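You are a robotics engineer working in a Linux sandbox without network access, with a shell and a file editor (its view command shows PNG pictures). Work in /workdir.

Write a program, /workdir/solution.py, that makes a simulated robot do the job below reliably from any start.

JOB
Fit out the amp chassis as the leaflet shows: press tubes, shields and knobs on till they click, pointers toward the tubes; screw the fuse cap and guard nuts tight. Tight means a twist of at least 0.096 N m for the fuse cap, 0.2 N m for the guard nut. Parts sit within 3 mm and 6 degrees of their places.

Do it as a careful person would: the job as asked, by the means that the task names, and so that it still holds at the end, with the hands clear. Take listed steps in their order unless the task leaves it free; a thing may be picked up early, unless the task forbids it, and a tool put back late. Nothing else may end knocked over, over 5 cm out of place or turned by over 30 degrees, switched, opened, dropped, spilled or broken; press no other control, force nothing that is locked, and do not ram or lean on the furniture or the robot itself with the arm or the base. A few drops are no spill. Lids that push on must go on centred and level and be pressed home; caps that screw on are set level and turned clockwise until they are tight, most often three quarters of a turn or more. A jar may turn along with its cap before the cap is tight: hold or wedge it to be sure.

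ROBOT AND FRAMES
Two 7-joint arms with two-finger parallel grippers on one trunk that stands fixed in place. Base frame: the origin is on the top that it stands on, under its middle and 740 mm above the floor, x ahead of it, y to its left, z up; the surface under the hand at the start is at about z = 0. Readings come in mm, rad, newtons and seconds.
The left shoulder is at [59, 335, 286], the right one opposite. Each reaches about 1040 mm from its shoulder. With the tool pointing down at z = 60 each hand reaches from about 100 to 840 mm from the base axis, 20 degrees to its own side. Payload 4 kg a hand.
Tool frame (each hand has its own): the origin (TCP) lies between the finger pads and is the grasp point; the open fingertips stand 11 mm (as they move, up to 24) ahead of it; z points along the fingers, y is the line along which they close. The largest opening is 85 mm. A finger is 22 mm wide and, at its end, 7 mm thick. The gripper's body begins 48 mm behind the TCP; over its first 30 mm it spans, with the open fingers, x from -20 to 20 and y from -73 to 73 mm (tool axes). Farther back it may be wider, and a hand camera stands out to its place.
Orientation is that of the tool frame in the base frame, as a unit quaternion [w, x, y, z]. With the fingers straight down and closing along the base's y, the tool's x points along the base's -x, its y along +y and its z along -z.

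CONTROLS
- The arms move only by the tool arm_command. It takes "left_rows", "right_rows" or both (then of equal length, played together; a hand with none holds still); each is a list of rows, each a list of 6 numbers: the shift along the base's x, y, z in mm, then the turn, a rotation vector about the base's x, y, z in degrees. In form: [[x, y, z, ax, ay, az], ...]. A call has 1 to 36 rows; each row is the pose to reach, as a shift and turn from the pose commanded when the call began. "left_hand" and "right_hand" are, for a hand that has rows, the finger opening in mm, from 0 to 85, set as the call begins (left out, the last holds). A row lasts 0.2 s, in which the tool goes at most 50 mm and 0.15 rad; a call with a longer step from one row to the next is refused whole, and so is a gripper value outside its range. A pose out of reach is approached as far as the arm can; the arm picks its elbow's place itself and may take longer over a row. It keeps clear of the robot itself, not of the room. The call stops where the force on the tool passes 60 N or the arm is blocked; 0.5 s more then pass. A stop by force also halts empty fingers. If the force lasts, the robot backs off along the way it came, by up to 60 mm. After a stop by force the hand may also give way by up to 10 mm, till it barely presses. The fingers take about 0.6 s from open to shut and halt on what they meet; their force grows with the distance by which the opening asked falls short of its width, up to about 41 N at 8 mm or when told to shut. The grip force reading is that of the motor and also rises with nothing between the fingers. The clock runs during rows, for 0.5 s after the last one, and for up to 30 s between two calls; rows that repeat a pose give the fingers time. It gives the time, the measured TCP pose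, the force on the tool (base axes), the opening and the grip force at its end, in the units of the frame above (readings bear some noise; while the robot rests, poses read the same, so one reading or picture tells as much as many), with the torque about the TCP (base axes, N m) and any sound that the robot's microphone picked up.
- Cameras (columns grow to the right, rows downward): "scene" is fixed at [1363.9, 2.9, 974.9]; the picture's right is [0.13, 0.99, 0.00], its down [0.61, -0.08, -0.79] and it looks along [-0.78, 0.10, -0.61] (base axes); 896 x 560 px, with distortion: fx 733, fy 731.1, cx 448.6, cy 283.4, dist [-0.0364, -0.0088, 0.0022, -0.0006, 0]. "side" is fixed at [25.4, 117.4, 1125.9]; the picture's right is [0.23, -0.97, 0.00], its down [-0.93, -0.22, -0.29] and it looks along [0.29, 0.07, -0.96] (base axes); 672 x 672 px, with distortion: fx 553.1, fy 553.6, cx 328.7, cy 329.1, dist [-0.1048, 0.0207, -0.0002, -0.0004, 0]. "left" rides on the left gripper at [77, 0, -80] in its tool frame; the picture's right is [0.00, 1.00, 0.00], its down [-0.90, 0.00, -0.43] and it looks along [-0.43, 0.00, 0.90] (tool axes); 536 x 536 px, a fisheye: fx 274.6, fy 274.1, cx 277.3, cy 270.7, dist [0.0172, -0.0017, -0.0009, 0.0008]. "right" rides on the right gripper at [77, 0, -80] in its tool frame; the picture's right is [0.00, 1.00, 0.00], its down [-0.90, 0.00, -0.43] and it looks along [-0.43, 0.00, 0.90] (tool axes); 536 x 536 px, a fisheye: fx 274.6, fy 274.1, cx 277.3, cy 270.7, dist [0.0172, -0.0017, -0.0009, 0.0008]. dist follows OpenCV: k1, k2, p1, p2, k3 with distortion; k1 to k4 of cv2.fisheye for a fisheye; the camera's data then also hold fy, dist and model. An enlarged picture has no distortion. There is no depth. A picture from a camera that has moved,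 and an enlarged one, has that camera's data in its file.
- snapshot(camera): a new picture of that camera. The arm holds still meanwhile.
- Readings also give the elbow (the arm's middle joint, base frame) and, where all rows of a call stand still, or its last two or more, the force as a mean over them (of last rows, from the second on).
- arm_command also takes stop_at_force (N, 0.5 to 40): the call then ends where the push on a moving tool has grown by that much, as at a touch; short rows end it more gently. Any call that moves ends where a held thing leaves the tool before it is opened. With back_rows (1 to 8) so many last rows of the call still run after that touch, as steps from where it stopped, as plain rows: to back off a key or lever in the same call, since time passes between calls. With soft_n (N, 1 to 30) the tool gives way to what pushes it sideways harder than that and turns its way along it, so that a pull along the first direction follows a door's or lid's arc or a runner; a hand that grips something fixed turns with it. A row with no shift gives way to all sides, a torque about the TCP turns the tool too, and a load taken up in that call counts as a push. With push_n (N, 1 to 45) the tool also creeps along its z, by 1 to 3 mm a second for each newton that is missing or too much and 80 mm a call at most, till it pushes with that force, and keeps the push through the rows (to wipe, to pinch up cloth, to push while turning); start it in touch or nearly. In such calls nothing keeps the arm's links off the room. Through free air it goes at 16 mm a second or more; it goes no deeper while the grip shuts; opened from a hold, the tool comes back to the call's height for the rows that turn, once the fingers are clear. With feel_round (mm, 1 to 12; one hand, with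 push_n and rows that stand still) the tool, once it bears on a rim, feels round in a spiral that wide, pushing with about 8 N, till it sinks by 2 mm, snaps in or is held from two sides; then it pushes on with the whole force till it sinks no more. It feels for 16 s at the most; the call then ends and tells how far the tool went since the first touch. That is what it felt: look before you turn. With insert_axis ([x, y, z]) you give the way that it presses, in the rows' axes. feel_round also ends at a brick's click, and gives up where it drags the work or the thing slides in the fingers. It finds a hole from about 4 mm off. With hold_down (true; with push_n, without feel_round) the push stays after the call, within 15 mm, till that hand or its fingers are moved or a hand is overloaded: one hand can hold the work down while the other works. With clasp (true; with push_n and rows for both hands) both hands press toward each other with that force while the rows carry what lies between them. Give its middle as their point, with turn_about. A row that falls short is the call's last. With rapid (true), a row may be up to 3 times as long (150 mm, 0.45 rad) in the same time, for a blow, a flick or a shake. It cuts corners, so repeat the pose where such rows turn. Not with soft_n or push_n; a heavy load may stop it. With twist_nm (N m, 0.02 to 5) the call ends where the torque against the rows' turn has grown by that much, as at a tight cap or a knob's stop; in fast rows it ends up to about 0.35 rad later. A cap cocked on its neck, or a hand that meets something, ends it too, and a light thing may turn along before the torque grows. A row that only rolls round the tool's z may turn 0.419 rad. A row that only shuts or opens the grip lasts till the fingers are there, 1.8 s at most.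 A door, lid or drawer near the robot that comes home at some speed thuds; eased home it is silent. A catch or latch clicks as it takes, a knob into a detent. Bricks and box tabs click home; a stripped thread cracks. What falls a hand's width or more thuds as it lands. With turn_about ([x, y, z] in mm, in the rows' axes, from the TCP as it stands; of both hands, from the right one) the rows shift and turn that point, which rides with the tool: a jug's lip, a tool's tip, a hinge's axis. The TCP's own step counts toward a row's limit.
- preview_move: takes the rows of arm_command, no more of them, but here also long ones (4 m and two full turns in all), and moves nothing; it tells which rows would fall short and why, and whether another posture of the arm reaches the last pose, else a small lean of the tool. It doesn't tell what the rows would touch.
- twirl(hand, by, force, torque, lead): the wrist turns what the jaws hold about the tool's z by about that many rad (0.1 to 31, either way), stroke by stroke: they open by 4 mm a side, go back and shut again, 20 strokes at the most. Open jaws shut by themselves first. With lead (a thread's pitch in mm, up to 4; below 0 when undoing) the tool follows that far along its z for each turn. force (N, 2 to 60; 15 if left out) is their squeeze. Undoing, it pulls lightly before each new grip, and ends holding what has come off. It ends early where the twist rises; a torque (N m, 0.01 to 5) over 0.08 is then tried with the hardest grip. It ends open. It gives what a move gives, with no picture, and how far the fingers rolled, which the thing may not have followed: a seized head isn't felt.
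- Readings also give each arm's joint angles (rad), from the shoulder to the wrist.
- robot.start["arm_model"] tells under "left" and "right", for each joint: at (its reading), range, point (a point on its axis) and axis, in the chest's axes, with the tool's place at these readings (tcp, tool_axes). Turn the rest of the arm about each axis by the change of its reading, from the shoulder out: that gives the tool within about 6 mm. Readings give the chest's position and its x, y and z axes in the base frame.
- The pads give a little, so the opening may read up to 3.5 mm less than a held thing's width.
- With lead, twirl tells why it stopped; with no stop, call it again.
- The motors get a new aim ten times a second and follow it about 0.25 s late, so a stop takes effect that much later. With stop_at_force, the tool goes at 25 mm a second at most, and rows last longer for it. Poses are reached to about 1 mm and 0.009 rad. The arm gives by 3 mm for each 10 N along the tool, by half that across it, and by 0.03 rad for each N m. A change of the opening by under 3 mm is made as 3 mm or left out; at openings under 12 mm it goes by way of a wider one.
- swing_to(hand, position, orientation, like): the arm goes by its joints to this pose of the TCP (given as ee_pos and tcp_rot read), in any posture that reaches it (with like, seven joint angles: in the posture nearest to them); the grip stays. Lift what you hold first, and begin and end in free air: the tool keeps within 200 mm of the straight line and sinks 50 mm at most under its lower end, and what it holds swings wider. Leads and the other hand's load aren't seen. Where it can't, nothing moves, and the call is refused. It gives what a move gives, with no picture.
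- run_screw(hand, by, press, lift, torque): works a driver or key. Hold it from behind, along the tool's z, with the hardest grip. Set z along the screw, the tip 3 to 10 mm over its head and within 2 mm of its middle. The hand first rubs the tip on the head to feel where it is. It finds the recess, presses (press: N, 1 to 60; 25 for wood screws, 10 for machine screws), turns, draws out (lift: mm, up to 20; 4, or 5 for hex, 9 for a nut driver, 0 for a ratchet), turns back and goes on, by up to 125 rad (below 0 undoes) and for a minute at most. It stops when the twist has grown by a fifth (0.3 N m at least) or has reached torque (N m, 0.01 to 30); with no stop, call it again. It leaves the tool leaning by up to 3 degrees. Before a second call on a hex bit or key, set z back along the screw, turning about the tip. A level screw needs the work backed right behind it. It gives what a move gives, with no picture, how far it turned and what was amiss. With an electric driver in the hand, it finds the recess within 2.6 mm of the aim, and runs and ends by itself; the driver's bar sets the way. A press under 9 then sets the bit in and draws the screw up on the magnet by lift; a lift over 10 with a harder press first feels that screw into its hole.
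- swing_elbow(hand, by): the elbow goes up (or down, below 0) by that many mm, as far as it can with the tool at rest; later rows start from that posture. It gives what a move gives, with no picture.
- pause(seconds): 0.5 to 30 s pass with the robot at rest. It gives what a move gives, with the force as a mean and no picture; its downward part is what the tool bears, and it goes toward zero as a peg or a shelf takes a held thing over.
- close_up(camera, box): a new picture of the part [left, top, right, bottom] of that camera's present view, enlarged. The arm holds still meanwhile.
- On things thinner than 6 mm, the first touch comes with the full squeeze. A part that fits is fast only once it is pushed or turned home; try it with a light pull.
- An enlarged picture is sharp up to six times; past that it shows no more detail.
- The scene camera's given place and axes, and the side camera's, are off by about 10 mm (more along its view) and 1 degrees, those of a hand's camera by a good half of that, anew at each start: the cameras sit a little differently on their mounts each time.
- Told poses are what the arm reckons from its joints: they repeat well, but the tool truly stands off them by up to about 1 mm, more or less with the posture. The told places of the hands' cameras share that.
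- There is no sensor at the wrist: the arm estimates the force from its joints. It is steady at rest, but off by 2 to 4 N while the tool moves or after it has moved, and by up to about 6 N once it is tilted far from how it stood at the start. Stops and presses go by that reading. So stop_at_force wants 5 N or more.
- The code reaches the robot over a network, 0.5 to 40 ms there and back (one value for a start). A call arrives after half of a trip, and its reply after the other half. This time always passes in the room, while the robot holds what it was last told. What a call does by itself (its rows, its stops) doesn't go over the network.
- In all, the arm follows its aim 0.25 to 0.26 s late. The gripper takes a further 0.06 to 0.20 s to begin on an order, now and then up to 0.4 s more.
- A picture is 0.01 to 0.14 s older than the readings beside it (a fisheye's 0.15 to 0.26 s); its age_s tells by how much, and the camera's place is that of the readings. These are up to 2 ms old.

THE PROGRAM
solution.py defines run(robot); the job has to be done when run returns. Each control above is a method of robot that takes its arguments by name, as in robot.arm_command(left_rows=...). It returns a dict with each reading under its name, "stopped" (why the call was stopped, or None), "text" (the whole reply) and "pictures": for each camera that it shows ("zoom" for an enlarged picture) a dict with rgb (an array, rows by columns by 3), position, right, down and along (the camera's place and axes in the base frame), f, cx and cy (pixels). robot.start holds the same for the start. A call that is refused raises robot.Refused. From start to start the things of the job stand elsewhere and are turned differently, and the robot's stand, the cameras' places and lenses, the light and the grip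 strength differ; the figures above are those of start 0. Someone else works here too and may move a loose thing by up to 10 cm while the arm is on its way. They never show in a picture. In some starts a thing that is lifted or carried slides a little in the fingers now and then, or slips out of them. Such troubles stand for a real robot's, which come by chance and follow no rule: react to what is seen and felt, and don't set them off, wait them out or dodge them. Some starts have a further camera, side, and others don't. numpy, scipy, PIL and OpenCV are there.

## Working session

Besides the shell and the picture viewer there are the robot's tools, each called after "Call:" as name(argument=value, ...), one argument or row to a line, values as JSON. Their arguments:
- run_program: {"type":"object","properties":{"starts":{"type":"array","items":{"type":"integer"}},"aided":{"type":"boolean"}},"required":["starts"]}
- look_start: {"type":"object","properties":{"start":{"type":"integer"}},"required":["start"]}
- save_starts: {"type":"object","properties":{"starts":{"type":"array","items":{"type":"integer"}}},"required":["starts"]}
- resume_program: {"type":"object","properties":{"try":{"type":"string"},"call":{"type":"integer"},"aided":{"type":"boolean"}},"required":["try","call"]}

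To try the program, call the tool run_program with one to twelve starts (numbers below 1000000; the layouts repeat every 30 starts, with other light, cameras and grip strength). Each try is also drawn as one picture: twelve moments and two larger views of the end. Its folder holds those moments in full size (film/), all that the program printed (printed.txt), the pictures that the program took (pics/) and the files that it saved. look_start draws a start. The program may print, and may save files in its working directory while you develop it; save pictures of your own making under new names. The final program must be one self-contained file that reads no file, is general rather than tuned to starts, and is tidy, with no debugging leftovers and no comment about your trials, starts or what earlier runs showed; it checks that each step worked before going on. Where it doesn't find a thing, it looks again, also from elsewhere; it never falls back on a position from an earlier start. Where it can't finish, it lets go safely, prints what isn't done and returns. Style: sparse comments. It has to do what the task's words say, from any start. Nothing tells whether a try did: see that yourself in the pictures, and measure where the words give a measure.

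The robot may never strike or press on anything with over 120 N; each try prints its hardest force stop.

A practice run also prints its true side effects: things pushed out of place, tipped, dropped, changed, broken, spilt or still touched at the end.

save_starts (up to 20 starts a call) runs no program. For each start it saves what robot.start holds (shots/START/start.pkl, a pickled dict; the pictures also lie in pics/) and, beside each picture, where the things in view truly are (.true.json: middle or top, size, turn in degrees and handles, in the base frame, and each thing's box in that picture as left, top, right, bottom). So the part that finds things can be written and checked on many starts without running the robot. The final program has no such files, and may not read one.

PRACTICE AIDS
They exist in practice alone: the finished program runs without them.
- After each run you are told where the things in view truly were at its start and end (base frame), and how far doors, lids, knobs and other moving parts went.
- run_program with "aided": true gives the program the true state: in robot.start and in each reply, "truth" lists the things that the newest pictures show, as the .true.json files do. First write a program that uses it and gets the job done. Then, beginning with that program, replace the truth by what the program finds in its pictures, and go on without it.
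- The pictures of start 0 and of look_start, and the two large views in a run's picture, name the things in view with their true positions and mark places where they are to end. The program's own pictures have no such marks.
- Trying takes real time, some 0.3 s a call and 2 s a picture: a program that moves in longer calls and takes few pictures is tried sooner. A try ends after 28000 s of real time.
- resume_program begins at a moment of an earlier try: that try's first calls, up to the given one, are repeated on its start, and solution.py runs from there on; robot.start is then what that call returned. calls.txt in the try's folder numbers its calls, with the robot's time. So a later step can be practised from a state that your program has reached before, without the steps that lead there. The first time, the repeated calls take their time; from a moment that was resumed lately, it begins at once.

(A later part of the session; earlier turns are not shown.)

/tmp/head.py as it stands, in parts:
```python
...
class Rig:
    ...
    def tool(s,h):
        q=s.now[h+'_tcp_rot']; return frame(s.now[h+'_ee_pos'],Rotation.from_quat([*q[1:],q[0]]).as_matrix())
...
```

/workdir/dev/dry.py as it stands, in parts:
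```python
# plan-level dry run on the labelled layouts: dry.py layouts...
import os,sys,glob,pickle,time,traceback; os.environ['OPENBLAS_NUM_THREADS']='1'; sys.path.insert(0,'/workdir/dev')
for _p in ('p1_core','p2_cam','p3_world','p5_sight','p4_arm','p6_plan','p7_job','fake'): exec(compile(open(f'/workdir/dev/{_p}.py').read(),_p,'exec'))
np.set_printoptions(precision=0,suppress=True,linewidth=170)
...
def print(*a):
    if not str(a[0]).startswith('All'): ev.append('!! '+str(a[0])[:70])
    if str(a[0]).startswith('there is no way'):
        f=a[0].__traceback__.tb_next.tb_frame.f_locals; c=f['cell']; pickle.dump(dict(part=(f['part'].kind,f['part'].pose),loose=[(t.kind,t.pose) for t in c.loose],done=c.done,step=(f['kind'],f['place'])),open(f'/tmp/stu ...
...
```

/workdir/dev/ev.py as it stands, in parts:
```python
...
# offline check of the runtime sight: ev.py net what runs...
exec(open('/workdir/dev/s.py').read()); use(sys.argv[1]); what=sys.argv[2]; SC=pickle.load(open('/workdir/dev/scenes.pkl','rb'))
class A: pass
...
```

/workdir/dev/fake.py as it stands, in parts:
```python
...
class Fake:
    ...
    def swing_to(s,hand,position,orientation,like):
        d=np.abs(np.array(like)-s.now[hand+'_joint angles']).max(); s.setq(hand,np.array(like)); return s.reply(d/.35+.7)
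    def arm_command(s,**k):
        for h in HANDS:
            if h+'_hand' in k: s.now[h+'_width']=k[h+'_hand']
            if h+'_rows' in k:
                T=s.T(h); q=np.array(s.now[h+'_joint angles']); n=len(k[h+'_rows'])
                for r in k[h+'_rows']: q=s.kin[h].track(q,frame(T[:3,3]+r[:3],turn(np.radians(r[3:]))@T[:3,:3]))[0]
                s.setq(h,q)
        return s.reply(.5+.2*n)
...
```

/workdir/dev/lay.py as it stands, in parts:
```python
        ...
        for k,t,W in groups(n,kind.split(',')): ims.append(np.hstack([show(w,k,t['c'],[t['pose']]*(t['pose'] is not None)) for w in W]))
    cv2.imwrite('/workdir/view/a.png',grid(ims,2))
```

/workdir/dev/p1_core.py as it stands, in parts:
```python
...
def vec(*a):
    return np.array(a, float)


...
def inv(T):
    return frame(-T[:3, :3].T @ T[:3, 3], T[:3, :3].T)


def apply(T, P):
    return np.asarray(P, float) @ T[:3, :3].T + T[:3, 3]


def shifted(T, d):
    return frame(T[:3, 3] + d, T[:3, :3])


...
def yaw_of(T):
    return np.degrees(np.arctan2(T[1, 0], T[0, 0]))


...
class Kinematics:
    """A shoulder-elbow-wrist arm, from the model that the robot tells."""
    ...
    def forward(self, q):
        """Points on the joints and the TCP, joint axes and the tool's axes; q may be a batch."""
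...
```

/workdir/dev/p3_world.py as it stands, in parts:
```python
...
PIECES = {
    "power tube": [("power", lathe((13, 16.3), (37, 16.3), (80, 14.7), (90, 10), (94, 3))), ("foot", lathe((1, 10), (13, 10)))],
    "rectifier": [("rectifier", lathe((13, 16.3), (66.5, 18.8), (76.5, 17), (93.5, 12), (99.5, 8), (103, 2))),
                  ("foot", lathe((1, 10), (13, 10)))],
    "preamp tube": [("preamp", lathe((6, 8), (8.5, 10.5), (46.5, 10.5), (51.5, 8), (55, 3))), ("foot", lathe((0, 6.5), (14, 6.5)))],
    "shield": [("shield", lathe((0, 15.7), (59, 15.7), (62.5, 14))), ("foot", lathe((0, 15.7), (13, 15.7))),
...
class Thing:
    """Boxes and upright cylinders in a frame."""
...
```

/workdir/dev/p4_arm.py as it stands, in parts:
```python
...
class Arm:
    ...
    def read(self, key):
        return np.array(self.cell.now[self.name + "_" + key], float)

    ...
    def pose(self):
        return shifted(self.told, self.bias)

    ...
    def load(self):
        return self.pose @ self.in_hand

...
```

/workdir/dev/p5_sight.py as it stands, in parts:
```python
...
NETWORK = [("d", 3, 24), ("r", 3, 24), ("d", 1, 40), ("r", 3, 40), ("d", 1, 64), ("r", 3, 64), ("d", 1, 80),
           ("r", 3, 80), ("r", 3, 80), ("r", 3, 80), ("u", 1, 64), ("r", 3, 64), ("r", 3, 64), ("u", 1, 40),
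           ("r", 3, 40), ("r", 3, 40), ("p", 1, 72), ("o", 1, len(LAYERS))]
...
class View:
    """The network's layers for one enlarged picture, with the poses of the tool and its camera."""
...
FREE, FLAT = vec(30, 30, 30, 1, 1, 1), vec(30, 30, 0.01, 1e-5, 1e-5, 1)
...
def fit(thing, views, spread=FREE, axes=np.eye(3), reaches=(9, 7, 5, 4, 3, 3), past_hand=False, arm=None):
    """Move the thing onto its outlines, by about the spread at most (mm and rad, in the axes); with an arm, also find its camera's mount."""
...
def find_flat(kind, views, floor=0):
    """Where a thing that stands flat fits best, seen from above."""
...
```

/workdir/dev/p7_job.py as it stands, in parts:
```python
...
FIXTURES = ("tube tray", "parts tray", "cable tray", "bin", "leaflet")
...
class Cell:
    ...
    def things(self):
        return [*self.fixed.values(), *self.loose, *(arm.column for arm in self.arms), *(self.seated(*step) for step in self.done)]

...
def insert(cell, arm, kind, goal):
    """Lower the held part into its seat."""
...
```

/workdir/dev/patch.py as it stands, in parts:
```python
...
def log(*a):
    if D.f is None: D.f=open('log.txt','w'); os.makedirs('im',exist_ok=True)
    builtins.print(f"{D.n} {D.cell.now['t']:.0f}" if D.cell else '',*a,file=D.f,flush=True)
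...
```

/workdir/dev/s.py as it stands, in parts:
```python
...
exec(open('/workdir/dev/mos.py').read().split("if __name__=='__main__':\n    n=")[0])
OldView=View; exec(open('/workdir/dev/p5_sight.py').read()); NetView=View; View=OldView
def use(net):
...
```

```bash
cd /workdir && cat > dev/lg.sh <<'E'
#!/bin/bash
# lg.sh run [from to]: events only, or calls in a range
f=$(ls -d /workdir/runs/$1*/ | head -1)log.txt
if [ -z "$2" ]; then grep -E "==|!!|Error|REFUSED" $f | cut -c1-${W:-130}; else awk -v a=$2 -v b=$3 '$1>=a && $1<=b' $f | grep -v "  pic" | sed -E 's/stopped in row ([0-9]+) \((left|right) hand\): (.{28})[^|]*/STOP\1 \3 /; s/ +/ /g; s/through //; s/arm_c //' | cut -c1-${W:-200}; fi
E
chmod +x dev/lg.sh; dev/lg.sh 015_start1 | tail -n +14; dev/lg.sh 015_start1 257 300
```

```text
219 426 == install guard nut (58, 184)
226 438 == closer guard nut [ 496.  -361.4   14.6] -> [ 496.6 -361.9   14.6] t0.0 err[ 0.6  1.1 -0.4] dt0.0 s0.77
226 438 == pick right slant0 w25 open39 tilt0 cost2.1 hold [ 0.   0.  31.6]
236 457 !! the guard nut slipped out of the fingers
243 475 == install guard nut (58, 184)
249 486 == closer guard nut [ 515.4 -407.5   10.8] -> [ 515.2 -408.1    9.6] t50.2 err[ 0.2  0.9 -2.4] dt-2.8 s0.63
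249 486 == pick right slant15 w25 open39 tilt35 cost4.3 hold [-2.8  0.  31.2]
272 537 !! the guard nut does not get tight
272 537 == install guard nut (58, 184)
282 558 == closer guard nut [ 448.9 -275.5    6.6] -> [ 449.1 -276.     6.6] t0.0 err[ 0.1  1.  -0.4] dt0.0 s0.73
282 558 == relocate guard nut
282 558 == relocated False
282 558 == push guard nut None
289 570 == closer fuse cap [ 446.  -312.6   12.1] -> [ 446.  -311.6   12.1] t90.0 err[0.  1.4 0.1] dt1.0 s0.54
289 570 == relocate fuse cap
289 570 == pick right slant110 w24.4 open38.4 tilt20 cost3.8 hold [12.7  0.  16. ]
302 595 == relocated True
302 595 == install guard nut (58, 184)
311 618 == closer guard nut [ 449.1 -275.8    6.6] -> [ 448.9 -275.5    6.6] t0.0 err[-0.1  1.5 -0.4] dt0.0 s0.74
311 618 == relocate guard nut
311 618 == pick right slant30 w25 open39 tilt30 cost6.2 hold [-5.5  0.  30.1]
330 658 == relocated True
330 658 == install guard nut (58, 184)
336 668 == closer guard nut [ 550.7 -419.3    6.4] -> [ 550.6 -419.6    6.6] t0.0 err[ 0.6  0.4 -0.4] dt0.0 s0.78
336 668 == pick right slant0 w25 open39 tilt0 cost2.9 hold [ 0.   0.  31.6]
343 681 !! the guard nut does not come up
351 699 == install guard nut (58, 184)
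357 711 == closer guard nut [ 550.9 -419.7    6.6] -> [ 551.  -419.6    6.6] t0.0 err[ 0.   1.4 -0.4] dt0.0 s0.73
357 711 == pick right slant0 w25 open39 tilt0 cost2.2 hold [ 0.   0.  31.6]
376 759 !! the guard nut does not go into its seat
384 773 == install guard nut (58, 184)
394 806 == closer guard nut [490.6 220.8   6. ] -> [489.9 220.7   6.6] t0.0 err[-0.1  0.7 -0.4] dt0.0 s0.68
394 806 == pick left slant0 w25 open39 tilt0 cost2.0 hold [ 0.   0.  31.6]
412 848 !! the guard nut does not go into its seat
420 862 == install guard nut (58, 184)
426 873 == closer guard nut [490.2 220.8   5.9] -> [490.8 220.6   6.6] t0.0 err[ 0.8  0.6 -0.4] dt0.0 s0.74
426 873 == pick left slant0 w25 open39 tilt0 cost2.5 hold [ 0.   0.  31.6]
444 924 !! the guard nut does not go into its seat
452 937 == install guard nut (58, 184)
458 948 == closer guard nut [490.5 220.5   6.8] -> [490.6 220.3   6.6] t0.0 err[ 0.6  1.3 -0.4] dt0.0 s0.72
458 948 == pick left slant0 w25 open39 tilt0 cost2.6 hold [ 0.   0.  31.6]
476 1004 !! the guard nut does not go into its seat
489 1035 !! Not done: guard nut, guard nut, preamp tube, preamp tube, preamp tube, shield, shield, shield, fuse, fuse cap, knob, k
257 502 r pick [ 529.8 -405.9 99.7] F [-0.4 -1. 0.4] Mz-0.18 w25.3 | [ 515. -407.4 80.4] t50.1 err[ 0. 0.6 -1.6] dt-2.9 
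258 504 swing r insert bring [ 621.7 -424.1 278.3] F [ 0.1 0.1 -0.9] Mz0.00 w25.3 | [ 614.1 -427. 255.4] t31.9 err[ 0.1 1. -1.6] dt-2.1 
259 508 swing r insert bring [ 544.1 -150.3 229.8] F [ 1.4 -0.3 0.5] Mz-0.09 w25.3 | [ 537.2 -156.9 207.4] t29.3 err[ 0.2 0.1 -1.6] dt1.3 
260 512 swing r insert bring [380.9 109.4 250.3] F [ 1.5 -1.2 -1.8] Mz-0.07 w25.3 | [383. 104.6 226.5] t0.1 err[ 1. -0.4 -1.5] dt-5.9 
261 514 swing r insert bring [381. 108.8 119.6] F [0. 0.2 0.1] Mz0.03 w25.3 | [383.1 104. 95.8] t0.2 err[ 0.1 -0. -2.2] dt-5.8 
262 515 r settle [381.2 110. 120.6] F [ 0.5 -0.4 -0.4] Mz0.09 w25.3 | [383.3 105.2 96.8] t0.2 err[ 0.3 0.2 -2.2] dt-5.8 
263 515 r settle [381.4 110. 120.4] F [ 1.6 0. -1.1] Mz-0.07 w25.3 | [383.7 105.1 96.7] t0.4 err[ 0.7 0.1 -1.3] dt-5.6 
265 519 r sink [381.5 109.1 92.2] F [-0.2 -1.4 3.7] Mz-0.03 w25.0 | [383.7 104.1 68.5] t0.4 err[ 0.7 0.1 -0.5] dt0.4 
266 520 r sink [381.5 109.1 92.2] F [-1.2 -2.5 7.3] Mz-0.03 w25.0 | [383.7 104.1 68.5] t0.4 err[ 0.7 0.1 -0.5] dt0.4 
267 523 r roll [379.4 108.4 88.5] F [ 1.1 -0.5 -1.9] Mz0.02 w34.9 
268 527 r roll [384.8 109.4 88.2] F [-0.6 1.9 -7.8] Mz0.10 w25.0 
269 530 r roll [380.2 107.1 95.9] F [ 0.4 -0.2 -1.5] Mz-0.02 w34.6 
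270 534 r roll [385.2 112.1 98.7] F [-2.2 -0.5 10.4] Mz0.05 w16.0 
271 535 r let_go grip [385.3 112.2 98.9] F [-0.6 -0.7 -0.1] Mz0.07 w34.6 
272 537 r let_go [389.3 124.5 150. ] F [ 0.1 0.1 -0.4] Mz-0.09 w34.6 
272 537 !! the guard nut does not get tight
272 537 == install guard nut (58, 184)
273 540 swing r inspect look [462.7 194.1 251.5] F [-0.5 -0.1 -0.9] Mz-0.03 w34.6 
274 543 swing r inspect look [482.4 -71.8 121.7] F [-0.2 0.7 0.7] Mz-0.01 w34.6 
275 545 swing r inspect look [ 482.6 -238.3 106.7] F [0.2 2.1 1.1] Mz-0.02 w34.6 
277 551 swing r inspect look [ 457. -281. 178.6] F [-0.6 -1.2 -0.5] Mz-0.17 w34.6 
278 552 swing r inspect look [ 457.5 -282.1 117.9] F [-0.9 0.7 0.9] Mz0.00 w34.6 
280 556 swing r inspect look [ 467.3 -243.7 221.3] F [ 0.7 -0.8 -0.3] Mz-0.04 w34.6 
281 558 swing r inspect look [ 467.1 -243.3 160.9] F [1.3 0. 0.9] Mz-0.08 w34.6 
282 558 == closer guard nut [ 448.9 -275.5 6.6] -> [ 449.1 -276. 6.6] t0.0 err[ 0.1 1. -0.4] dt0.0 s0.73
282 558 == relocate guard nut
282 558 == relocated False
282 558 == push guard nut None
283 562 swing r inspect look [ 454.7 -306.6 184. ] F [0.9 0.7 0. ] Mz-0.08 w34.6 cpu4
284 564 swing r inspect look [ 454.1 -306.5 123.2] F [ 0.1 -0.1 1.3] Mz0.02 w34.6 
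286 567 swing r inspect look [ 454.3 -318.2 123.5] F [-1.1 -0.5 -0.2] Mz-0.05 w34.6 
288 570 swing r inspect look [ 443. -322.1 123.4] F [ 1. -1.5 -0.8] Mz0.13 w34.6 
289 570 == closer fuse cap [ 446. -312.6 12.1] -> [ 446. -311.6 12.1] t90.0 err[0. 1.4 0.1] dt1.0 s0.54
289 570 == relocate fuse cap
289 570 == pick right slant110 w24.4 open38.4 tilt20 cost3.8 hold [12.7 0. 16. ]
290 573 r pick grip [ 443.1 -322.1 123.3] F [ 1.1 -1.4 -0.7] Mz0.13 w38.4 
291 575 swing r relocate pick [ 443.9 -336.8 87.9] F [ 0.4 0.3 -1.2] Mz0.08 w38.4 
293 576 r pick [ 444.3 -332.4 73.1] F [ 0.3 -2.4 -1.2] Mz0.11 w38.4 
294 579 r pick [ 445.4 -316.7 31.7] F [ 0.1 -0.5 0.1] Mz-0.01 w38.4 
295 581 r pick grip [ 445.4 -316.4 31.9] F [-0.4 0. 0.5] Mz-0.08 w24.0 
296 584 r pick [ 445.5 -317.2 101.7] F [-0.2 -0.9 -2.5] Mz0.02 w24.0 | [ 446. -312.2 82.1] t90.1 err[-0. 0.8 0.1] dt1.1 
297 588 swing r put_down bring [ 475. -379.7 69.9] F [-0.7 1.5 1.4] Mz0.08 w24.0 | [ 469.9 -379.2 50.3] t90.1 err[-0.1 0.8 0.3] dt0.1 
298 588 r put_down [ 475. -380.7 54.1] F [-0.7 0.3 2.2] Mz0.03 w24.0 | [ 469.9 -380.2 34.5] t90.1 err[-0.1 0.8 0.5] dt0.1 
299 591 r sink [ 475.3 -380. 39.7] F [-1.5 -0.2 6.3] Mz-0.03 w24.0 | [ 470.2 -379.5 20.1] t90.1 err[0.2 1.5 0.1] dt0.1 
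300 592 r sink [ 475.1 -380. 39.7] F [-1.5 -0.2 1.6] Mz-0.05 w24.0 STOP2 the force on the tool change | [ 470. -379.5 20.1] t90.1 err[0. 1.5 0.1] dt0.1 
```

```bash
cd /workdir && dev/lg.sh 015_start1 340 380; head -c 1500 runs/015_start1/calls.txt | tail -c 400; sed -n '266,271p' runs/015_start1/calls.txt | cut -c1-700
```

```text
340 674 r pick [ 550.7 -419.1 76.4] F [-0.3 -0.4 0. ] Mz0.03 w39.7 
341 678 r pick [ 550.6 -418.9 32.1] F [ 0.4 -0.5 0.5] Mz0.01 w39.7 
342 679 r pick grip [ 550.6 -418.8 32.2] F [ 0.4 -0.5 0.8] Mz-0.01 w25.0 
343 681 r pick [ 550.8 -419. 58.1] F [ 0. -0.3 -2.8] Mz-0.03 w14.4 STOP6 the held thing left the tool | [ 550.9 -419.1 32.6] t0.1 err[-0.1 1.9 25.6] dt0.1 
343 681 !! the guard nut does not come up
344 683 r recover [ 551.1 -418.7 99. ] F [ 0.5 -1.4 -2.3] Mz-0.04 w14.4 
345 684 swing r inspect look [ 501.8 -365.1 254.4] F [ 1.9 -0.1 -2.3] Mz0.02 w14.4 
347 688 swing r inspect look [ 587.4 -355.3 254.1] F [-0.6 -0.7 -0.1] Mz-0.10 w14.4 
349 694 swing r inspect look [ 915.5 -468.3 483.8] F [ 4. -0.8 -4.1] Mz0.22 w14.4 
350 699 swing r inspect look [ 558.8 -492.2 254.1] F [ 1.6 0.7 -1.1] Mz0.16 w14.4 
351 699 == install guard nut (58, 184)
352 702 swing r inspect look [ 551.3 -429.8 118.3] F [-0.4 -1.9 -0.6] Mz-0.03 w14.4 
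354 706 swing r inspect look [ 560.9 -417.5 118.1] F [ 0.4 -0.1 -1. ] Mz0.02 w14.4 
356 711 swing r inspect look [ 547.2 -409.9 118. ] F [ 0.4 0.2 -0.4] Mz-0.04 w14.4 
357 711 == closer guard nut [ 550.9 -419.7 6.6] -> [ 551. -419.6 6.6] t0.0 err[ 0. 1.4 -0.4] dt0.0 s0.73
357 711 == pick right slant0 w25 open39 tilt0 cost2.2 hold [ 0. 0. 31.6]
358 713 r pick grip [ 547.2 -409.9 117.8] F [-0.2 0. -0.1] Mz-0.03 w39.7 
359 717 swing r install pick [ 550.9 -419.9 91.6] F [-0.5 0.5 -0.4] Mz0.02 w39.7 
361 718 r pick [ 550.8 -419.2 76.7] F [ 0.1 -0.3 -0.6] Mz-0.02 w39.7 
362 722 r pick [ 551. -419.2 31.5] F [0.3 0.2 1.1] Mz0.00 w39.7 
363 723 r pick grip [ 551. -419.2 31.5] F [0.3 0.2 1.2] Mz0.00 w25.0 
364 726 r pick [ 550.9 -419.6 101.9] F [-1.3 -0.5 -2.4] Mz-0.04 w25.0 | [ 550.9 -419.6 77. ] t0.2 err[0.9 1.4 0. ] dt0.2 
365 728 swing r insert bring [ 550.4 -420.6 232.9] F [-0.7 0.3 -2.3] Mz-0.04 w25.0 | [ 550.4 -420.6 208. ] t0.2 err[0.4 1.4 0. ] dt0.2 
366 732 swing r insert bring [383.7 104.8 251.1] F [ 0.3 -0.6 -0.9] Mz-0.05 w25.0 | [383.7 104.6 226.2] t0.1 err[0.7 0.6 0.2] dt0.1 
367 733 swing r insert bring [383. 104.6 120.9] F [ 0.9 0.3 -0.5] Mz-0.07 w25.0 | [383. 104.4 96. ] t0.1 err[-0. 0.4 0. ] dt0.1 
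368 734 r settle [383.3 104.7 122.3] F [ 0.6 0.5 -1.3] Mz-0.05 w25.0 | [383.2 104.6 97.4] t0.2 err[0.2 0.6 0.4] dt0.2 
369 735 r settle [382.9 104.6 120.7] F [-0.5 0.2 -1.1] Mz0.03 w25.0 | [383. 104.6 95.8] t0.4 err[-0. 0.6 -0.2] dt0.4 
371 738 r sink [383.7 104.9 106.8] F [-0.3 -0.4 0.3] Mz-0.04 w25.0 STOP10 the force on the tool change | [383.8 104.9 81.9] t0.3 err[ 0.8 0.9 -0.1] dt0.3 
372 739 r sink [383.7 105. 106.8] F [-0.1 -0.3 -0.2] Mz-0.04 w25.0 STOP4 the force on the tool change | [383.8 105.1 81.9] t0.4 err[ 0.8 1.1 -0.1] dt0.4 
373 756 r install insert [384. 104.8 106.3] F [0.6 2.6 6.1] Mz0.05 w25.0 | [384.2 105.1 81.4] t1.0 err[ 0.2 1.1 -0.6] dt1.0 
373 756 TEXT ["right joints allow a turn about the tool's z of: [4.363, -3.316]", 'the right tool went since the first touch: [0.3, -0.2, -0.4]']
374 757 r sink [384. 104.6 106.3] F [ 0.8 -0.3 -1. ] Mz0.08 w25.0 STOP3 the force on the tool change | [384.2 104.9 81.4] t0.9 err[ 0.2 0.9 -0.6] dt0.9 
375 758 r sink [384. 104.6 106.3] F [ 0.5 0. -1. ] Mz0.06 w25.0 STOP4 the force on the tool change | [384.3 104.9 81.4] t1.0 err[ 0.3 0.9 -0.6] dt1.0 
376 759 r insert [384. 104.7 109.5] F [ 0.4 0.5 -2. ] Mz0.02 w25.0 | [384.3 105. 84.6] t1.0 err[ 0.3 1. -0.4] dt1.0 
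376 759 !! the guard nut does not go into its seat
377 761 r recover [384.3 104.6 150.1] F [ 0.1 0.5 -2.2] Mz-0.11 w25.0 | [384.6 104.9 125.2] t1.0 err[ 0.6 0.9 -0.8] dt1.0 
378 765 swing r put_down bring [490.5 220.4 122.3] F [-1.6 0.1 -1.4] Mz-0.05 w25.0 | [490.5 220.5 97.4] t0.3 err[ 0.5 0.5 -0.6] dt-0.7 
379 766 swing r put_down bring [490. 220.5 62. ] F [-0.4 0.6 -0.8] Mz0.05 w25.0 | [490. 220.5 37.1] t0.1 err[-0. 0.5 -0.9] dt-0.9 
380 767 r put_down [490.7 220.8 46.5] F [ 0. -0.1 -0.7] Mz0.01 w25.0 | [490.7 220.8 21.6] t0.1 err[ 0.7 0.8 -0.4] dt-0.9 
o
59 135.6 s close_up
60 141.9 s swing_to
61 141.9 s close_up
62 147.1 s swing_to
63 152.2 s swing_to
64 153.4 s swing_to
65 153.4 s close_up
66 154.9 s swing_to
67 155.0 s close_up
68 159.1 s swing_to
69 159.1 s close_up
70 165.1 s swing_to
71 165.1 s close_up
72 167.1 s swing_to
73 167.1 s close_up
74 170.1 s swing_to
75 170.2 s close_up
76 172.8 s swing_to
77 172.8 s close_up
78 178.0 s swing_t266 519.9 s arm_command
267 522.7 s arm_command
268 526.8 s arm_command
269 530.4 s arm_command
270 533.7 s arm_command
271 535.1 s arm_command
```

View /workdir/runs/015_start1/film.png

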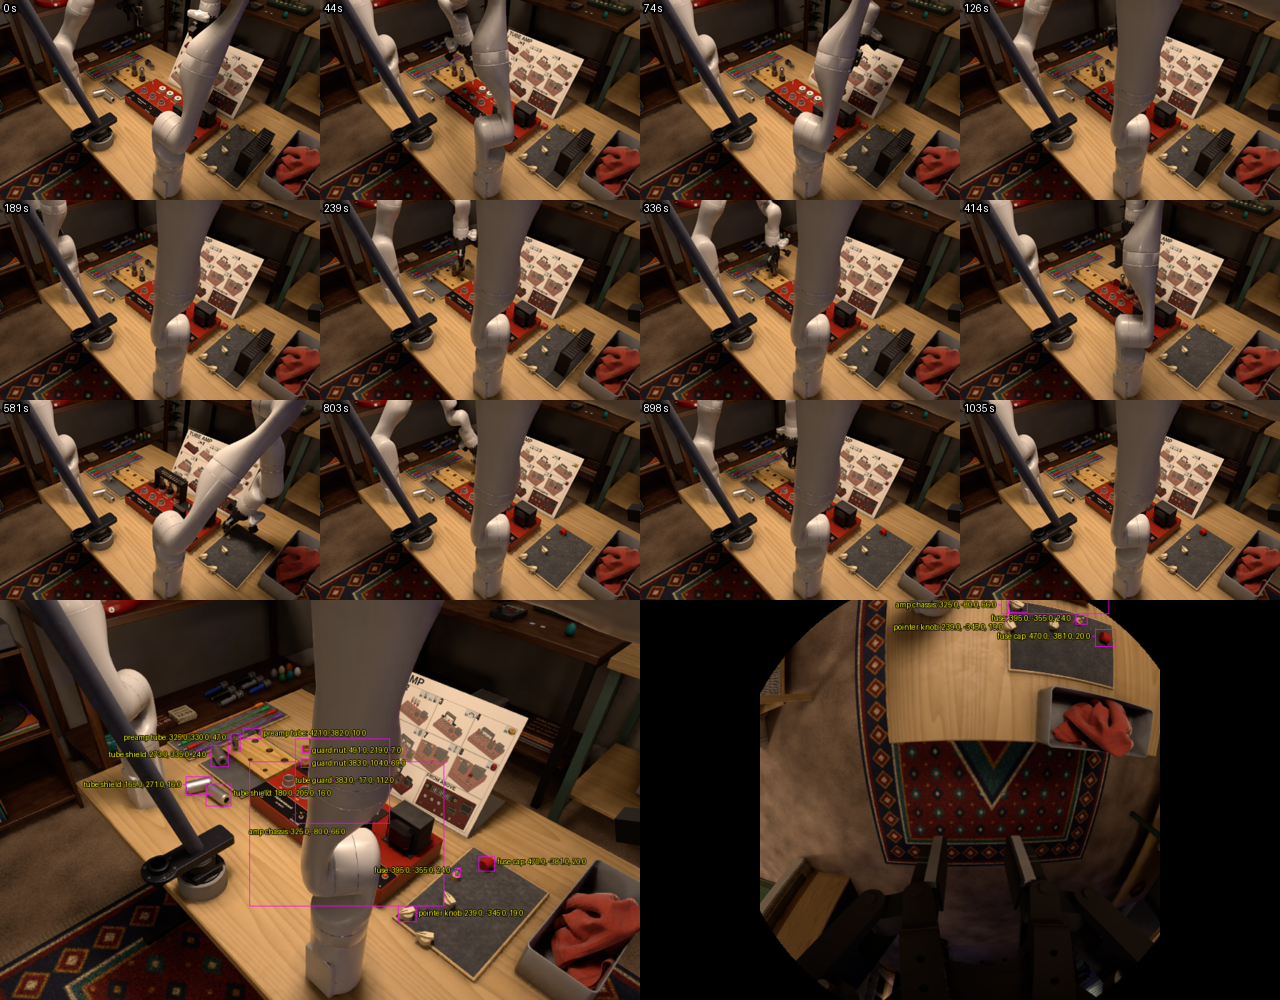

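```bash
cd /workdir && ls runs/015_start4 runs/015_start4/pics | head -20; grep -h -o "stopped[^|]*" runs/015_start1/log.txt | cut -c1-250 | sed -E 's/row [0-9]+//' | sort | uniq -c; grep -rh -o "stopped in row.*" runs/014_start*/log* runs/010*/log.txt 2>/dev/null | cut -c1-330 | sed -E 's/row [0-9]+//' | sort | uniq -c | sort -rn | head -5; python3 - <<'E'
import pickle,numpy as np
np.set_printoptions(precision=2,suppress=True,linewidth=200)
S=pickle.load(open('runs/015_start4/shots.pkl','rb'))
for s in S['shots'][-4:]: print(s['call'],s['tag'],s['arms'][0][2],s['arms'][0][0][:3,0], s['arms'][1][2])
st=pickle.load(open('shots/4/start.pkl','rb')); print(st['arm_model']['left']['range'])
E
grep REFUSED runs/015_start4/log.txt | head -2 | sed 's/np.float64//g' | cut -c1-520
```

```text
runs/015_start4:
calls.txt
film
film.png
im
log.txt
pics
printed.txt
shots.pkl
solution.py

runs/015_start4/pics:
000_left.json
000_left.png
000_right.json
000_right.png
000_scene.json
000_scene.png
000_side.json
000_side.png
      1 stopped (right hand): the held thing left the tool; the commanded pose is now the measured one 
      6 stopped in  (left hand): the force on the tool changed by as much as was asked; the commanded pose now lies on the row's line, as far along as t 
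     11 stopped in  (left hand): the force on the tool changed by as much as was asked; the commanded pose now lies on the row's line, as far along as th 
      3 stopped in  (right hand): the force on the tool changed by as much as was asked; the commanded pose now lies on the row's line, as far along as  
      6 stopped in  (right hand): the force on the tool changed by as much as was asked; the commanded pose now lies on the row's line, as far along as t 
      1 stopped in  (right hand): the held thing left the tool; the commanded pose is now the measured one 
     11 stopped in  (right hand): the force on the tool changed by as much as was asked; the commanded pose now lies on the row's line, as far along as "]
      7 stopped in  (right hand): the torque grew by the amount asked; the commanded pose is now the measured one']
      3 stopped in  (right hand): the force on the tool changed by as much as was asked; the commanded pose now lies on the row's line, as far along as t"]
      1 stopped in  (left hand): the force on the tool changed by as much as was asked; the commanded pose now lies on the row's line, as far along as t"]
91 inspect [-2.24 -0.4  -2.15  2.05 -0.47  0.91  1.81] [ 0.1  -0.99  0.03] [-2.19  0.25 -1.06  1.39  0.22  1.63  2.72]
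93 inspect [-2.49 -0.52 -2.3   1.86 -0.53  1.21 -0.21] [ 0.79  0.57 -0.24] [-2.19  0.25 -1.06  1.39  0.22  1.63  2.72]
95 inspect [-2.27 -0.4  -2.01  2.14 -0.76  0.96 -1.17] [-0.3   0.92 -0.24] [-2.19  0.25 -1.06  1.39  0.22  1.63  2.72]
99 pick [-2.24 -0.49 -2.22  2.08 -0.54  0.83 -1.5 ] [-0.26  0.97 -0.  ] [-2.19  0.25 -1.06  1.39  0.22  1.63  2.72]
[[-3.05433, 3.05433], [-2.19911, 2.19911], [-3.05433, 3.05433], [0.03491, 2.53073], [-3.05433, 3.05433], [-2.04204, 2.04204], [-3.05433, 3.05433]]
104 255 REFUSED swing_to {'hand': 'left', 'position': [433.2846965784525, 74.50317625515653, 379.01634013700277], 'orientation': [(0.26334914767415246), (0.8063776533011889), (0.5287690799984984), (-0.028382507170910655)], 'like': [-0.64214519790798, 0.1255579676596705, -1.108495912682796, 1.7068524154288378, -0.2524006775482826, 0.9599693282376875, -1.4980294771379223]}
105 258 REFUSED swing_to {'hand': 'left', 'position': [470.2790705692208, 179.691004203855, 337.9877740697255], 'orientation': [(0.2650218850520963), (0.5784029752529518), (0.7697570817282927), (-0.051840464804138855)], 'like': [-0.9141085019335042, 0.09111939861817453, -1.0746719976971393, 1.8643598222126019, -0.35461470840032266, 0.8336430508560215, -1.8076850116359668]}
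```

```bash
cd /workdir
cat dev/p1_core.py > solution.py; cat >> solution.py <<'E'
import pickle
np.set_printoptions(precision=2,suppress=True,linewidth=200)
def run(robot):
    st=pickle.load(open('/workdir/shots/4/start.pkl','rb')); kin=Kinematics(st['arm_model']['left'],vec(*st['chest position']))
    now=dict(robot.start); print(now['left_joint angles'],now['left_elbow'],now['left_ee_pos'])
    def sw(q,like=True):
        P,_,R=kin.forward(q); *x,w=Rotation.from_matrix(R).as_quat()
        try:
            r=robot.swing_to(hand='left',position=P[7].tolist(),orientation=[w,*x],**({'like':list(q)} if like else {})); now.update(r); print('ok',np.array(q),np.array(r['left_joint angles']),r['t']); return True
        except robot.Refused as e: print('no',np.array(q),e)
    q0=np.array(now['left_joint angles']); g=vec(-0.642,0.1256,-1.1085,1.7069,-0.2524,0.96,-1.498)
    sw(q0+(0,0,0,0,0,0,.1))
    P,_,R=kin.forward(np.linspace(q0,g,9)); print(P[:,7].round(0).tolist())
    for k in range(8):
        q0=np.array(now['left_joint angles'])
        for s in (1,.7,.4,.2,.1):
            if sw(q0+s*(g-q0)): break
        if s==1 or s==.1: break
    r=robot.arm_command(left_rows=[[0,0,10,0,0,0]]); print(r['text'])
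E
```

```text
(no output)
```

Call:
resume_program(
  try="015_start4",
  call=104,
)

```text
start 4: the program ran to its end; ended at 263 s after 5 calls; force stops 0; side effects: amp power0 is still touched; picture: runs/016_start4/film.png
truly, at the start (base frame, mm): amp chassis middle [325.0, -180.0, 66.0], turned -90.0 degrees; tube guard middle [365.0, -582.0, 66.0], turned 0.0 degrees; fuse middle [395.0, -455.0, 24.0], turned -90.0 degrees; rectifier tube middle [392.0, 165.0, 62.0], turned -90.0 degrees; power tube middle [392.0, 230.0, 57.0], turned -90.0 degrees; power tube middle [524.0, 99.0, 16.0], turned -168.0 degrees; guard nut middle [525.0, -451.0, 7.0], turned 139.0 degrees; guard nut middle [460.0, -512.0, 15.0], turned -90.0 degrees; preamp tube middle [385.0, 283.0, 10.0], turned 91.0 degrees; preamp tube middle [486.0, 267.0, 10.0], turned -160.0 degrees; preamp tube middle [461.0, 165.0, 10.0], turned -17.0 degrees; tube shield middle [42.0, 227.0, 16.0], turned -86.0 degrees; tube shield middle [109.0, 132.0, 16.0], turned 131.0 degrees; tube shield middle [220.0, 97.0, 24.0], turned 7.0 degrees; fuse cap middle [445.0, -435.0, 20.0], turned 67.0 degrees; pointer knob middle [232.0, -429.0, 19.0], turned 57.0 degrees
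truly, at the end (base frame, mm): amp chassis middle [325.0, -180.0, 66.0], turned -90.0 degrees; tube guard middle [365.0, -582.0, 66.0], turned 0.0 degrees; fuse middle [395.0, -455.0, 24.0], turned -90.0 degrees; rectifier tube middle [392.0, 165.0, 62.0], turned -90.0 degrees; power tube middle [438.0, 68.0, 378.0], turned -131.0 degrees; power tube middle [524.0, 99.0, 16.0], turned -168.0 degrees; guard nut middle [525.0, -451.0, 7.0], turned 139.0 degrees; guard nut middle [460.0, -512.0, 15.0], turned -90.0 degrees; preamp tube middle [385.0, 283.0, 10.0], turned 91.0 degrees; preamp tube middle [486.0, 267.0, 10.0], turned -160.0 degrees; preamp tube middle [461.0, 165.0, 10.0], turned -17.0 degrees; tube shield middle [42.0, 227.0, 16.0], turned -86.0 degrees; tube shield middle [109.0, 132.0, 16.0], turned 131.0 degrees; tube shield middle [231.0, 98.0, 24.0], turned 8.0 degrees; fuse cap middle [445.0, -435.0, 20.0], turned 67.0 degrees; pointer knob middle [232.0, -429.0, 19.0], turned 57.0 degrees
[-2.224, -0.466, -2.217, 2.063, -0.503, 0.846, -1.531] [165.0, 166.9, 659.0] [391.6, 229.0, 139.9]
ok [-2.22 -0.47 -2.22  2.06 -0.5   0.85 -1.43] [-2.19 -0.49 -2.16  2.06 -0.54  0.87 -1.39] 256.4
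[[392.0, 229.0, 140.0], [410.0, 202.0, 185.0], [420.0, 175.0, 230.0], [424.0, 152.0, 273.0], [425.0, 131.0, 311.0], [425.0, 115.0, 342.0], [426.0, 102.0, 365.0], [429.0, 89.0, 377.0], [434.0, 75.0, 379.0]]
no [-0.64  0.13 -1.11  1.71 -0.25  0.96 -1.5 ] it found no way there; nothing moved
ok [-1.11 -0.06 -1.42  1.81 -0.34  0.93 -1.47] [-1.11 -0.04 -1.44  1.81 -0.32  0.93 -1.49] 259.9
ok [-0.64  0.13 -1.11  1.71 -0.25  0.96 -1.5 ] [-0.61  0.12 -1.07  1.71 -0.26  0.96 -1.49] 261.9
t: 262.6
left_ee_pos: [434.1, 74.2, 389.3]
left_tcp_rot: [0.263, 0.805, 0.53, -0.027]
left_force: [-0.6, 0.1, -0.4]
left_ft_torque: [-0.03, -0.12, -0.15]
left_width: 28.9
left_gripper_force: 36.2
left_joint angles: [-0.614, 0.106, -1.068, 1.681, -0.269, 0.993, -1.496]
left_elbow: [87.2, 359.9, 705.0]
right_ee_pos: [130.9, -688.8, 405.6]
right_tcp_rot: [0.001, 0.708, 0.707, -0.001]
right_force: [-0.3, 1.7, -0.9]
right_ft_torque: [-0.11, 0.03, 0.03]
right_width: 85.3
right_gripper_force: 0.1
right_joint angles: [-2.189, 0.246, -1.065, 1.389, 0.216, 1.627, 2.717]
right_elbow: [-3.1, -403.9, 694.9]
left joints allow a turn about the tool's z of: [5.76, -1.571]
chest position: [-0.0, 0.0, 285.8]
chest axes: [[1.0, 0.0, 0.0], [0.0, 1.0, 0.0], [0.0, 0.0, 1.0]]
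```

```bash
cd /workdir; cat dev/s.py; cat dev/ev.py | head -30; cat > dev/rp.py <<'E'
# offline replay of dev runs: R=Run('015_start1'); R.view(i)
import os,sys,glob,pickle; os.environ['OPENBLAS_NUM_THREADS']='1'; sys.path.insert(0,'/workdir/dev')
for _p in ('p1_core','p2_cam','p3_world','p5_sight','p4_arm','p6_plan','p7_job'): exec(compile(open(f'/workdir/dev/{_p}.py').read(),_p,'exec'))
np.set_printoptions(precision=1,suppress=True,linewidth=170)
def use(net):
    global weights
    P=pickle.load(open('/workdir/'+net,'rb')); W=[(P[2*i].reshape(k*k,-1,n).astype('f4'),P[2*i+1].astype('f4')) for i,(_,k,n) in enumerate(NETWORK)]
    weights=lambda:W
use(os.environ.get('NET','net2.pkl'))
class Run:
    def __init__(s,name):
        s.dir=sorted(glob.glob(f'/workdir/runs/{name}'))[0]; s.__dict__.update(pickle.load(open(s.dir+'/shots.pkl','rb')))
        s.things={k:Thing(k,T) for k,T in s.fixed.items() if k!='unseen'}
    def rgb(s,i): return cv2.imread(f'{s.dir}/im/{i}.jpg')[...,::-1]
    def view(s,i):
        z=s.shots[i]; tool=shifted(z['tool'],s.shift[z['hand']]); m=s.mount[z['hand']]
        return View(s.rgb(i),z['f'],z['c']+.5,tool,m,apply(inv(tool@m),z['target'])[2],z['w'])
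    def tagged(s,*tags): return [i for i,z in enumerate(s.shots) if z['tag'] in tags]
    def draw(s,i,things=(),col=(0,255,0),im=None,k=1):
        z=s.shots[i]; C=shifted(z['tool'],s.shift[z['hand']])@s.mount[z['hand']]
        if im is None: im=cv2.resize(s.rgb(i)[...,::-1],None,fx=k,fy=k,interpolation=cv2.INTER_CUBIC if k>=1 else cv2.INTER_AREA); cv2.putText(im,f"{i} {z['tag']}",(3,14),0,.5,(0,255,255),1)
        for t in things:
            for _,P in PIECES.get(t.kind,[]):
                X=apply(inv(C)@t.pose,P); X=X[X[:,2]>20]
                if len(X)>2: cv2.polylines(im,[cv2.convexHull(np.int32(((X[:,:2]/X[:,2:]*z['f']+z['c']+.5)*k-.5).clip(-9e3,9e3)*16))],True,col,1,cv2.LINE_AA,4)
        return im
def grid(ims,n=4,path='/workdir/view/a.png'):
    ims=list(ims); ims+=[ims[0]*0]*(-len(ims)%n); cv2.imwrite(path,np.vstack([np.hstack(ims[i:i+n]) for i in range(0,len(ims),n)]))
E
cat > /tmp/t.py <<'E'
exec(open('/workdir/dev/rp.py').read())
for n in ('015_start2','015_start5','015_start1','015_start4'):
    R=Run(n); V=[R.view(i) for i in R.tagged('sweep')]
    for k in FIXTURES:
        t=find_flat(k,V); print(n,k,t and (t.pose[:3,3]-R.fixed['chassis'][:3,3],round(yaw_of(fit(t,V,FLAT,reaches=(20,12,8,5,4)).pose),1),round(t.sureness,2)))
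R=Run('015_start2'); grid([R.draw(i,R.things.values(),k=.45) for i in R.tagged('sweep')],5)
E
python3 /tmp/t.py
```

```text
# dev: runtime sight on stored pictures
exec(open('/workdir/dev/mos.py').read().split("if __name__=='__main__':\n    n=")[0])
OldView=View; exec(open('/workdir/dev/p5_sight.py').read()); NetView=View; View=OldView
def use(net):
    global weights
    P=pickle.load(open(net,'rb')); W=[(P[2*i].reshape(k*k,-1,n),P[2*i+1]) for i,(_,k,n) in enumerate(NETWORK)]; weights=lambda:W
def netview(v,depth=None):
    if depth is None: a=v.pose[:3,:3]@vec(0,np.sin(AIM),np.cos(AIM)); depth=(v.pose[2,3]-(60 if v.s['tag']=='chassis' else 20))/max(-a[2],.5)
    n=NetView(v.rgb,v.f,v.c+.5,v.tool,inv(v.tool)@v.pose,depth,v.s['w']); n.v=v; n.i=v.i; return n
def draw(v,things,gamma=.7):
    im=(255*(v.rgb[...,::-1]/255)**gamma).astype('u1').copy()
    for t in things:
        for l,P in PIECES[t.kind]:
            W=apply(t.pose,P); W=W[(W-v.pose[:3,3])@v.pose[:3,2]>20]
            if len(W)>2: cv2.polylines(im,[(cv2.convexHull(v.project(W).astype('f4')).clip(-3000,3000)*16).astype('i4')],True,(0,255,255) if l=='foot' else (0,255,0) if t.kind in PARTS else (255,200,0),1,cv2.LINE_AA,4)
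    return im
import os
# offline check of the runtime sight: ev.py net what runs...
exec(open('/workdir/dev/s.py').read()); use(sys.argv[1]); what=sys.argv[2]; SC=pickle.load(open('/workdir/dev/scenes.pkl','rb'))
class A: pass
def ground(L): return [Thing(t['kind'],t['pose']) for t in L if t['kind'] not in PARTS]+[Thing('table',np.eye(4))]
if 'SWELL' in os.environ: SWELL=float(os.environ['SWELL'])
def errs(p,L,i=None):
    c=[t for t in L if t['kind']==p.kind and (i is None or t['span'][0]<=i<t['span'][1])]
    mid=apply(p.pose,(3*(p.kind=='knob'),0,LEN[p.kind]/2)); t=min(c,key=lambda t:norm(t['c']-mid)); d=mid-t['c']
    a=angle(p.axis,t['pose'][:3,2]) if t['pose'] is not None else abs(angle(p.axis,UP)-t['tilt'])
    y=wrap(yaw_of(p.pose)-yaw_of(t['pose'])) if t['pose'] is not None and p.kind in('knob','guard') else 0
    return t,d,a,(y+90)%180-90 if p.kind=='guard' else y
R=[]; 
for n in (map(int,sys.argv[3:]) if sys.argv[3:] else range(30)):
    d=RUNS[n]; L=SC[d]; GR=ground(L); t0=time.time()
    if 'c' in what:
        V=views(d,False); C=pickle.load(open(d+'/cal.pkl','rb'))
        for h in HANDS:
            arm=A(); arm.mount=MOUNT; W=[netview(v) for v in V if v.s['hand']==h and v.s['tag']=='survey'][:3]
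            ch=find_flat('chassis',W); fit(ch,W,FLAT,reaches=(25,18,12,8,5),arm=arm); e0=np.r_[(ch.pose-C[h]['chassis'])[:2,3],wrap(yaw_of(ch.pose)-yaw_of(C[h]['chassis'])),ch.sureness]
            W=[netview(v) for v in V if v.s['hand']==h and v.s['tag']=='chassis']
            for w in W: w.pose=w.tool@arm.mount
            fit(ch,W,vec(9,9,9,1e-5,1e-5,1),reaches=(22,16,12,8,5,4,3,3),arm=arm); M=C[h]['mount']; P=vec(0,0,80)
            e=np.r_[(ch.pose-C[h]['chassis'])[:3,3],wrap(yaw_of(ch.pose)-yaw_of(C[h]['chassis'])),(arm.mount-M)[:3,3],apply(arm.mount@inv(M),P)-P,ch.sureness]; R.append(e)
            if abs(e0[:3]).max()>8 or abs(e[:4]).max()>1.5: print(n,h[0],e0,e)
    V=views(d) if what!='c' else []
    if 'f' in what or 's' in what: W=[netview(v) for v in V if v.s['tag']=='survey']
    if 'f' in what:
        o=[]
        for k in ('tube tray','parts tray','cable tray','bin','leaflet'):
015_start2 tube tray (array([  6.6, 343.8,   0. ]), np.float64(-0.1), np.float64(0.52))
015_start2 parts tray (array([  42.6, -340.2,    0. ]), np.float64(-0.2), np.float64(0.58))
015_start2 cable tray (array([ 72.6, 535.8,   0. ]), np.float64(-0.2), np.float64(0.42))
015_start2 bin (array([ 114.6, -532.2,    0. ]), np.float64(0.2), np.float64(0.07))
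015_start2 leaflet (array([192.6,   1.8,   4.7]), np.float64(-2.9), np.float64(0.46))
015_start5 tube tray (array([  5.8, 352.3,   0. ]), np.float64(-1.4), np.float64(0.48))
015_start5 parts tray (array([  41.8, -337.7,    0. ]), np.float64(-0.5), np.float64(0.36))
015_start5 cable tray (array([ 77.8, 538.3,   0. ]), np.float64(-1.4), np.float64(0.51))
015_start5 bin (array([ 107.8, -523.7,    0. ]), np.float64(0.1), np.float64(0.06))
015_start5 leaflet (array([155.8,  10.3,   4.7]), np.float64(-1.5), np.float64(0.4))
015_start1 tube tray (array([  4.6, 349.5,   0. ]), np.float64(0.1), np.float64(0.53))
015_start1 parts tray (array([  40.6, -340.5,    0. ]), np.float64(0.0), np.float64(0.52))
015_start1 cable tray (array([ 70.6, 535.5,   0. ]), np.float64(0.1), np.float64(0.49))
015_start1 bin (array([ 112.6, -532.5,    0. ]), np.float64(0.3), np.float64(0.06))
015_start1 leaflet (array([184.6, -10.5,   4.7]), np.float64(1.9), np.float64(0.49))
015_start4 tube tray (array([  3.6, 347.8,   0. ]), np.float64(0.0), np.float64(0.57))
015_start4 parts tray (array([  39.6, -342.2,    0. ]), np.float64(0.1), np.float64(0.51))
015_start4 cable tray (array([ 69.6, 533.8,   0. ]), np.float64(0.2), np.float64(0.61))
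015_start4 bin (array([ 111.6, -534.2,    0. ]), np.float64(-0.0), np.float64(0.07))
015_start4 leaflet (array([183.6,   5.8,   4.7]), np.float64(-2.8), np.float64(0.5))
```

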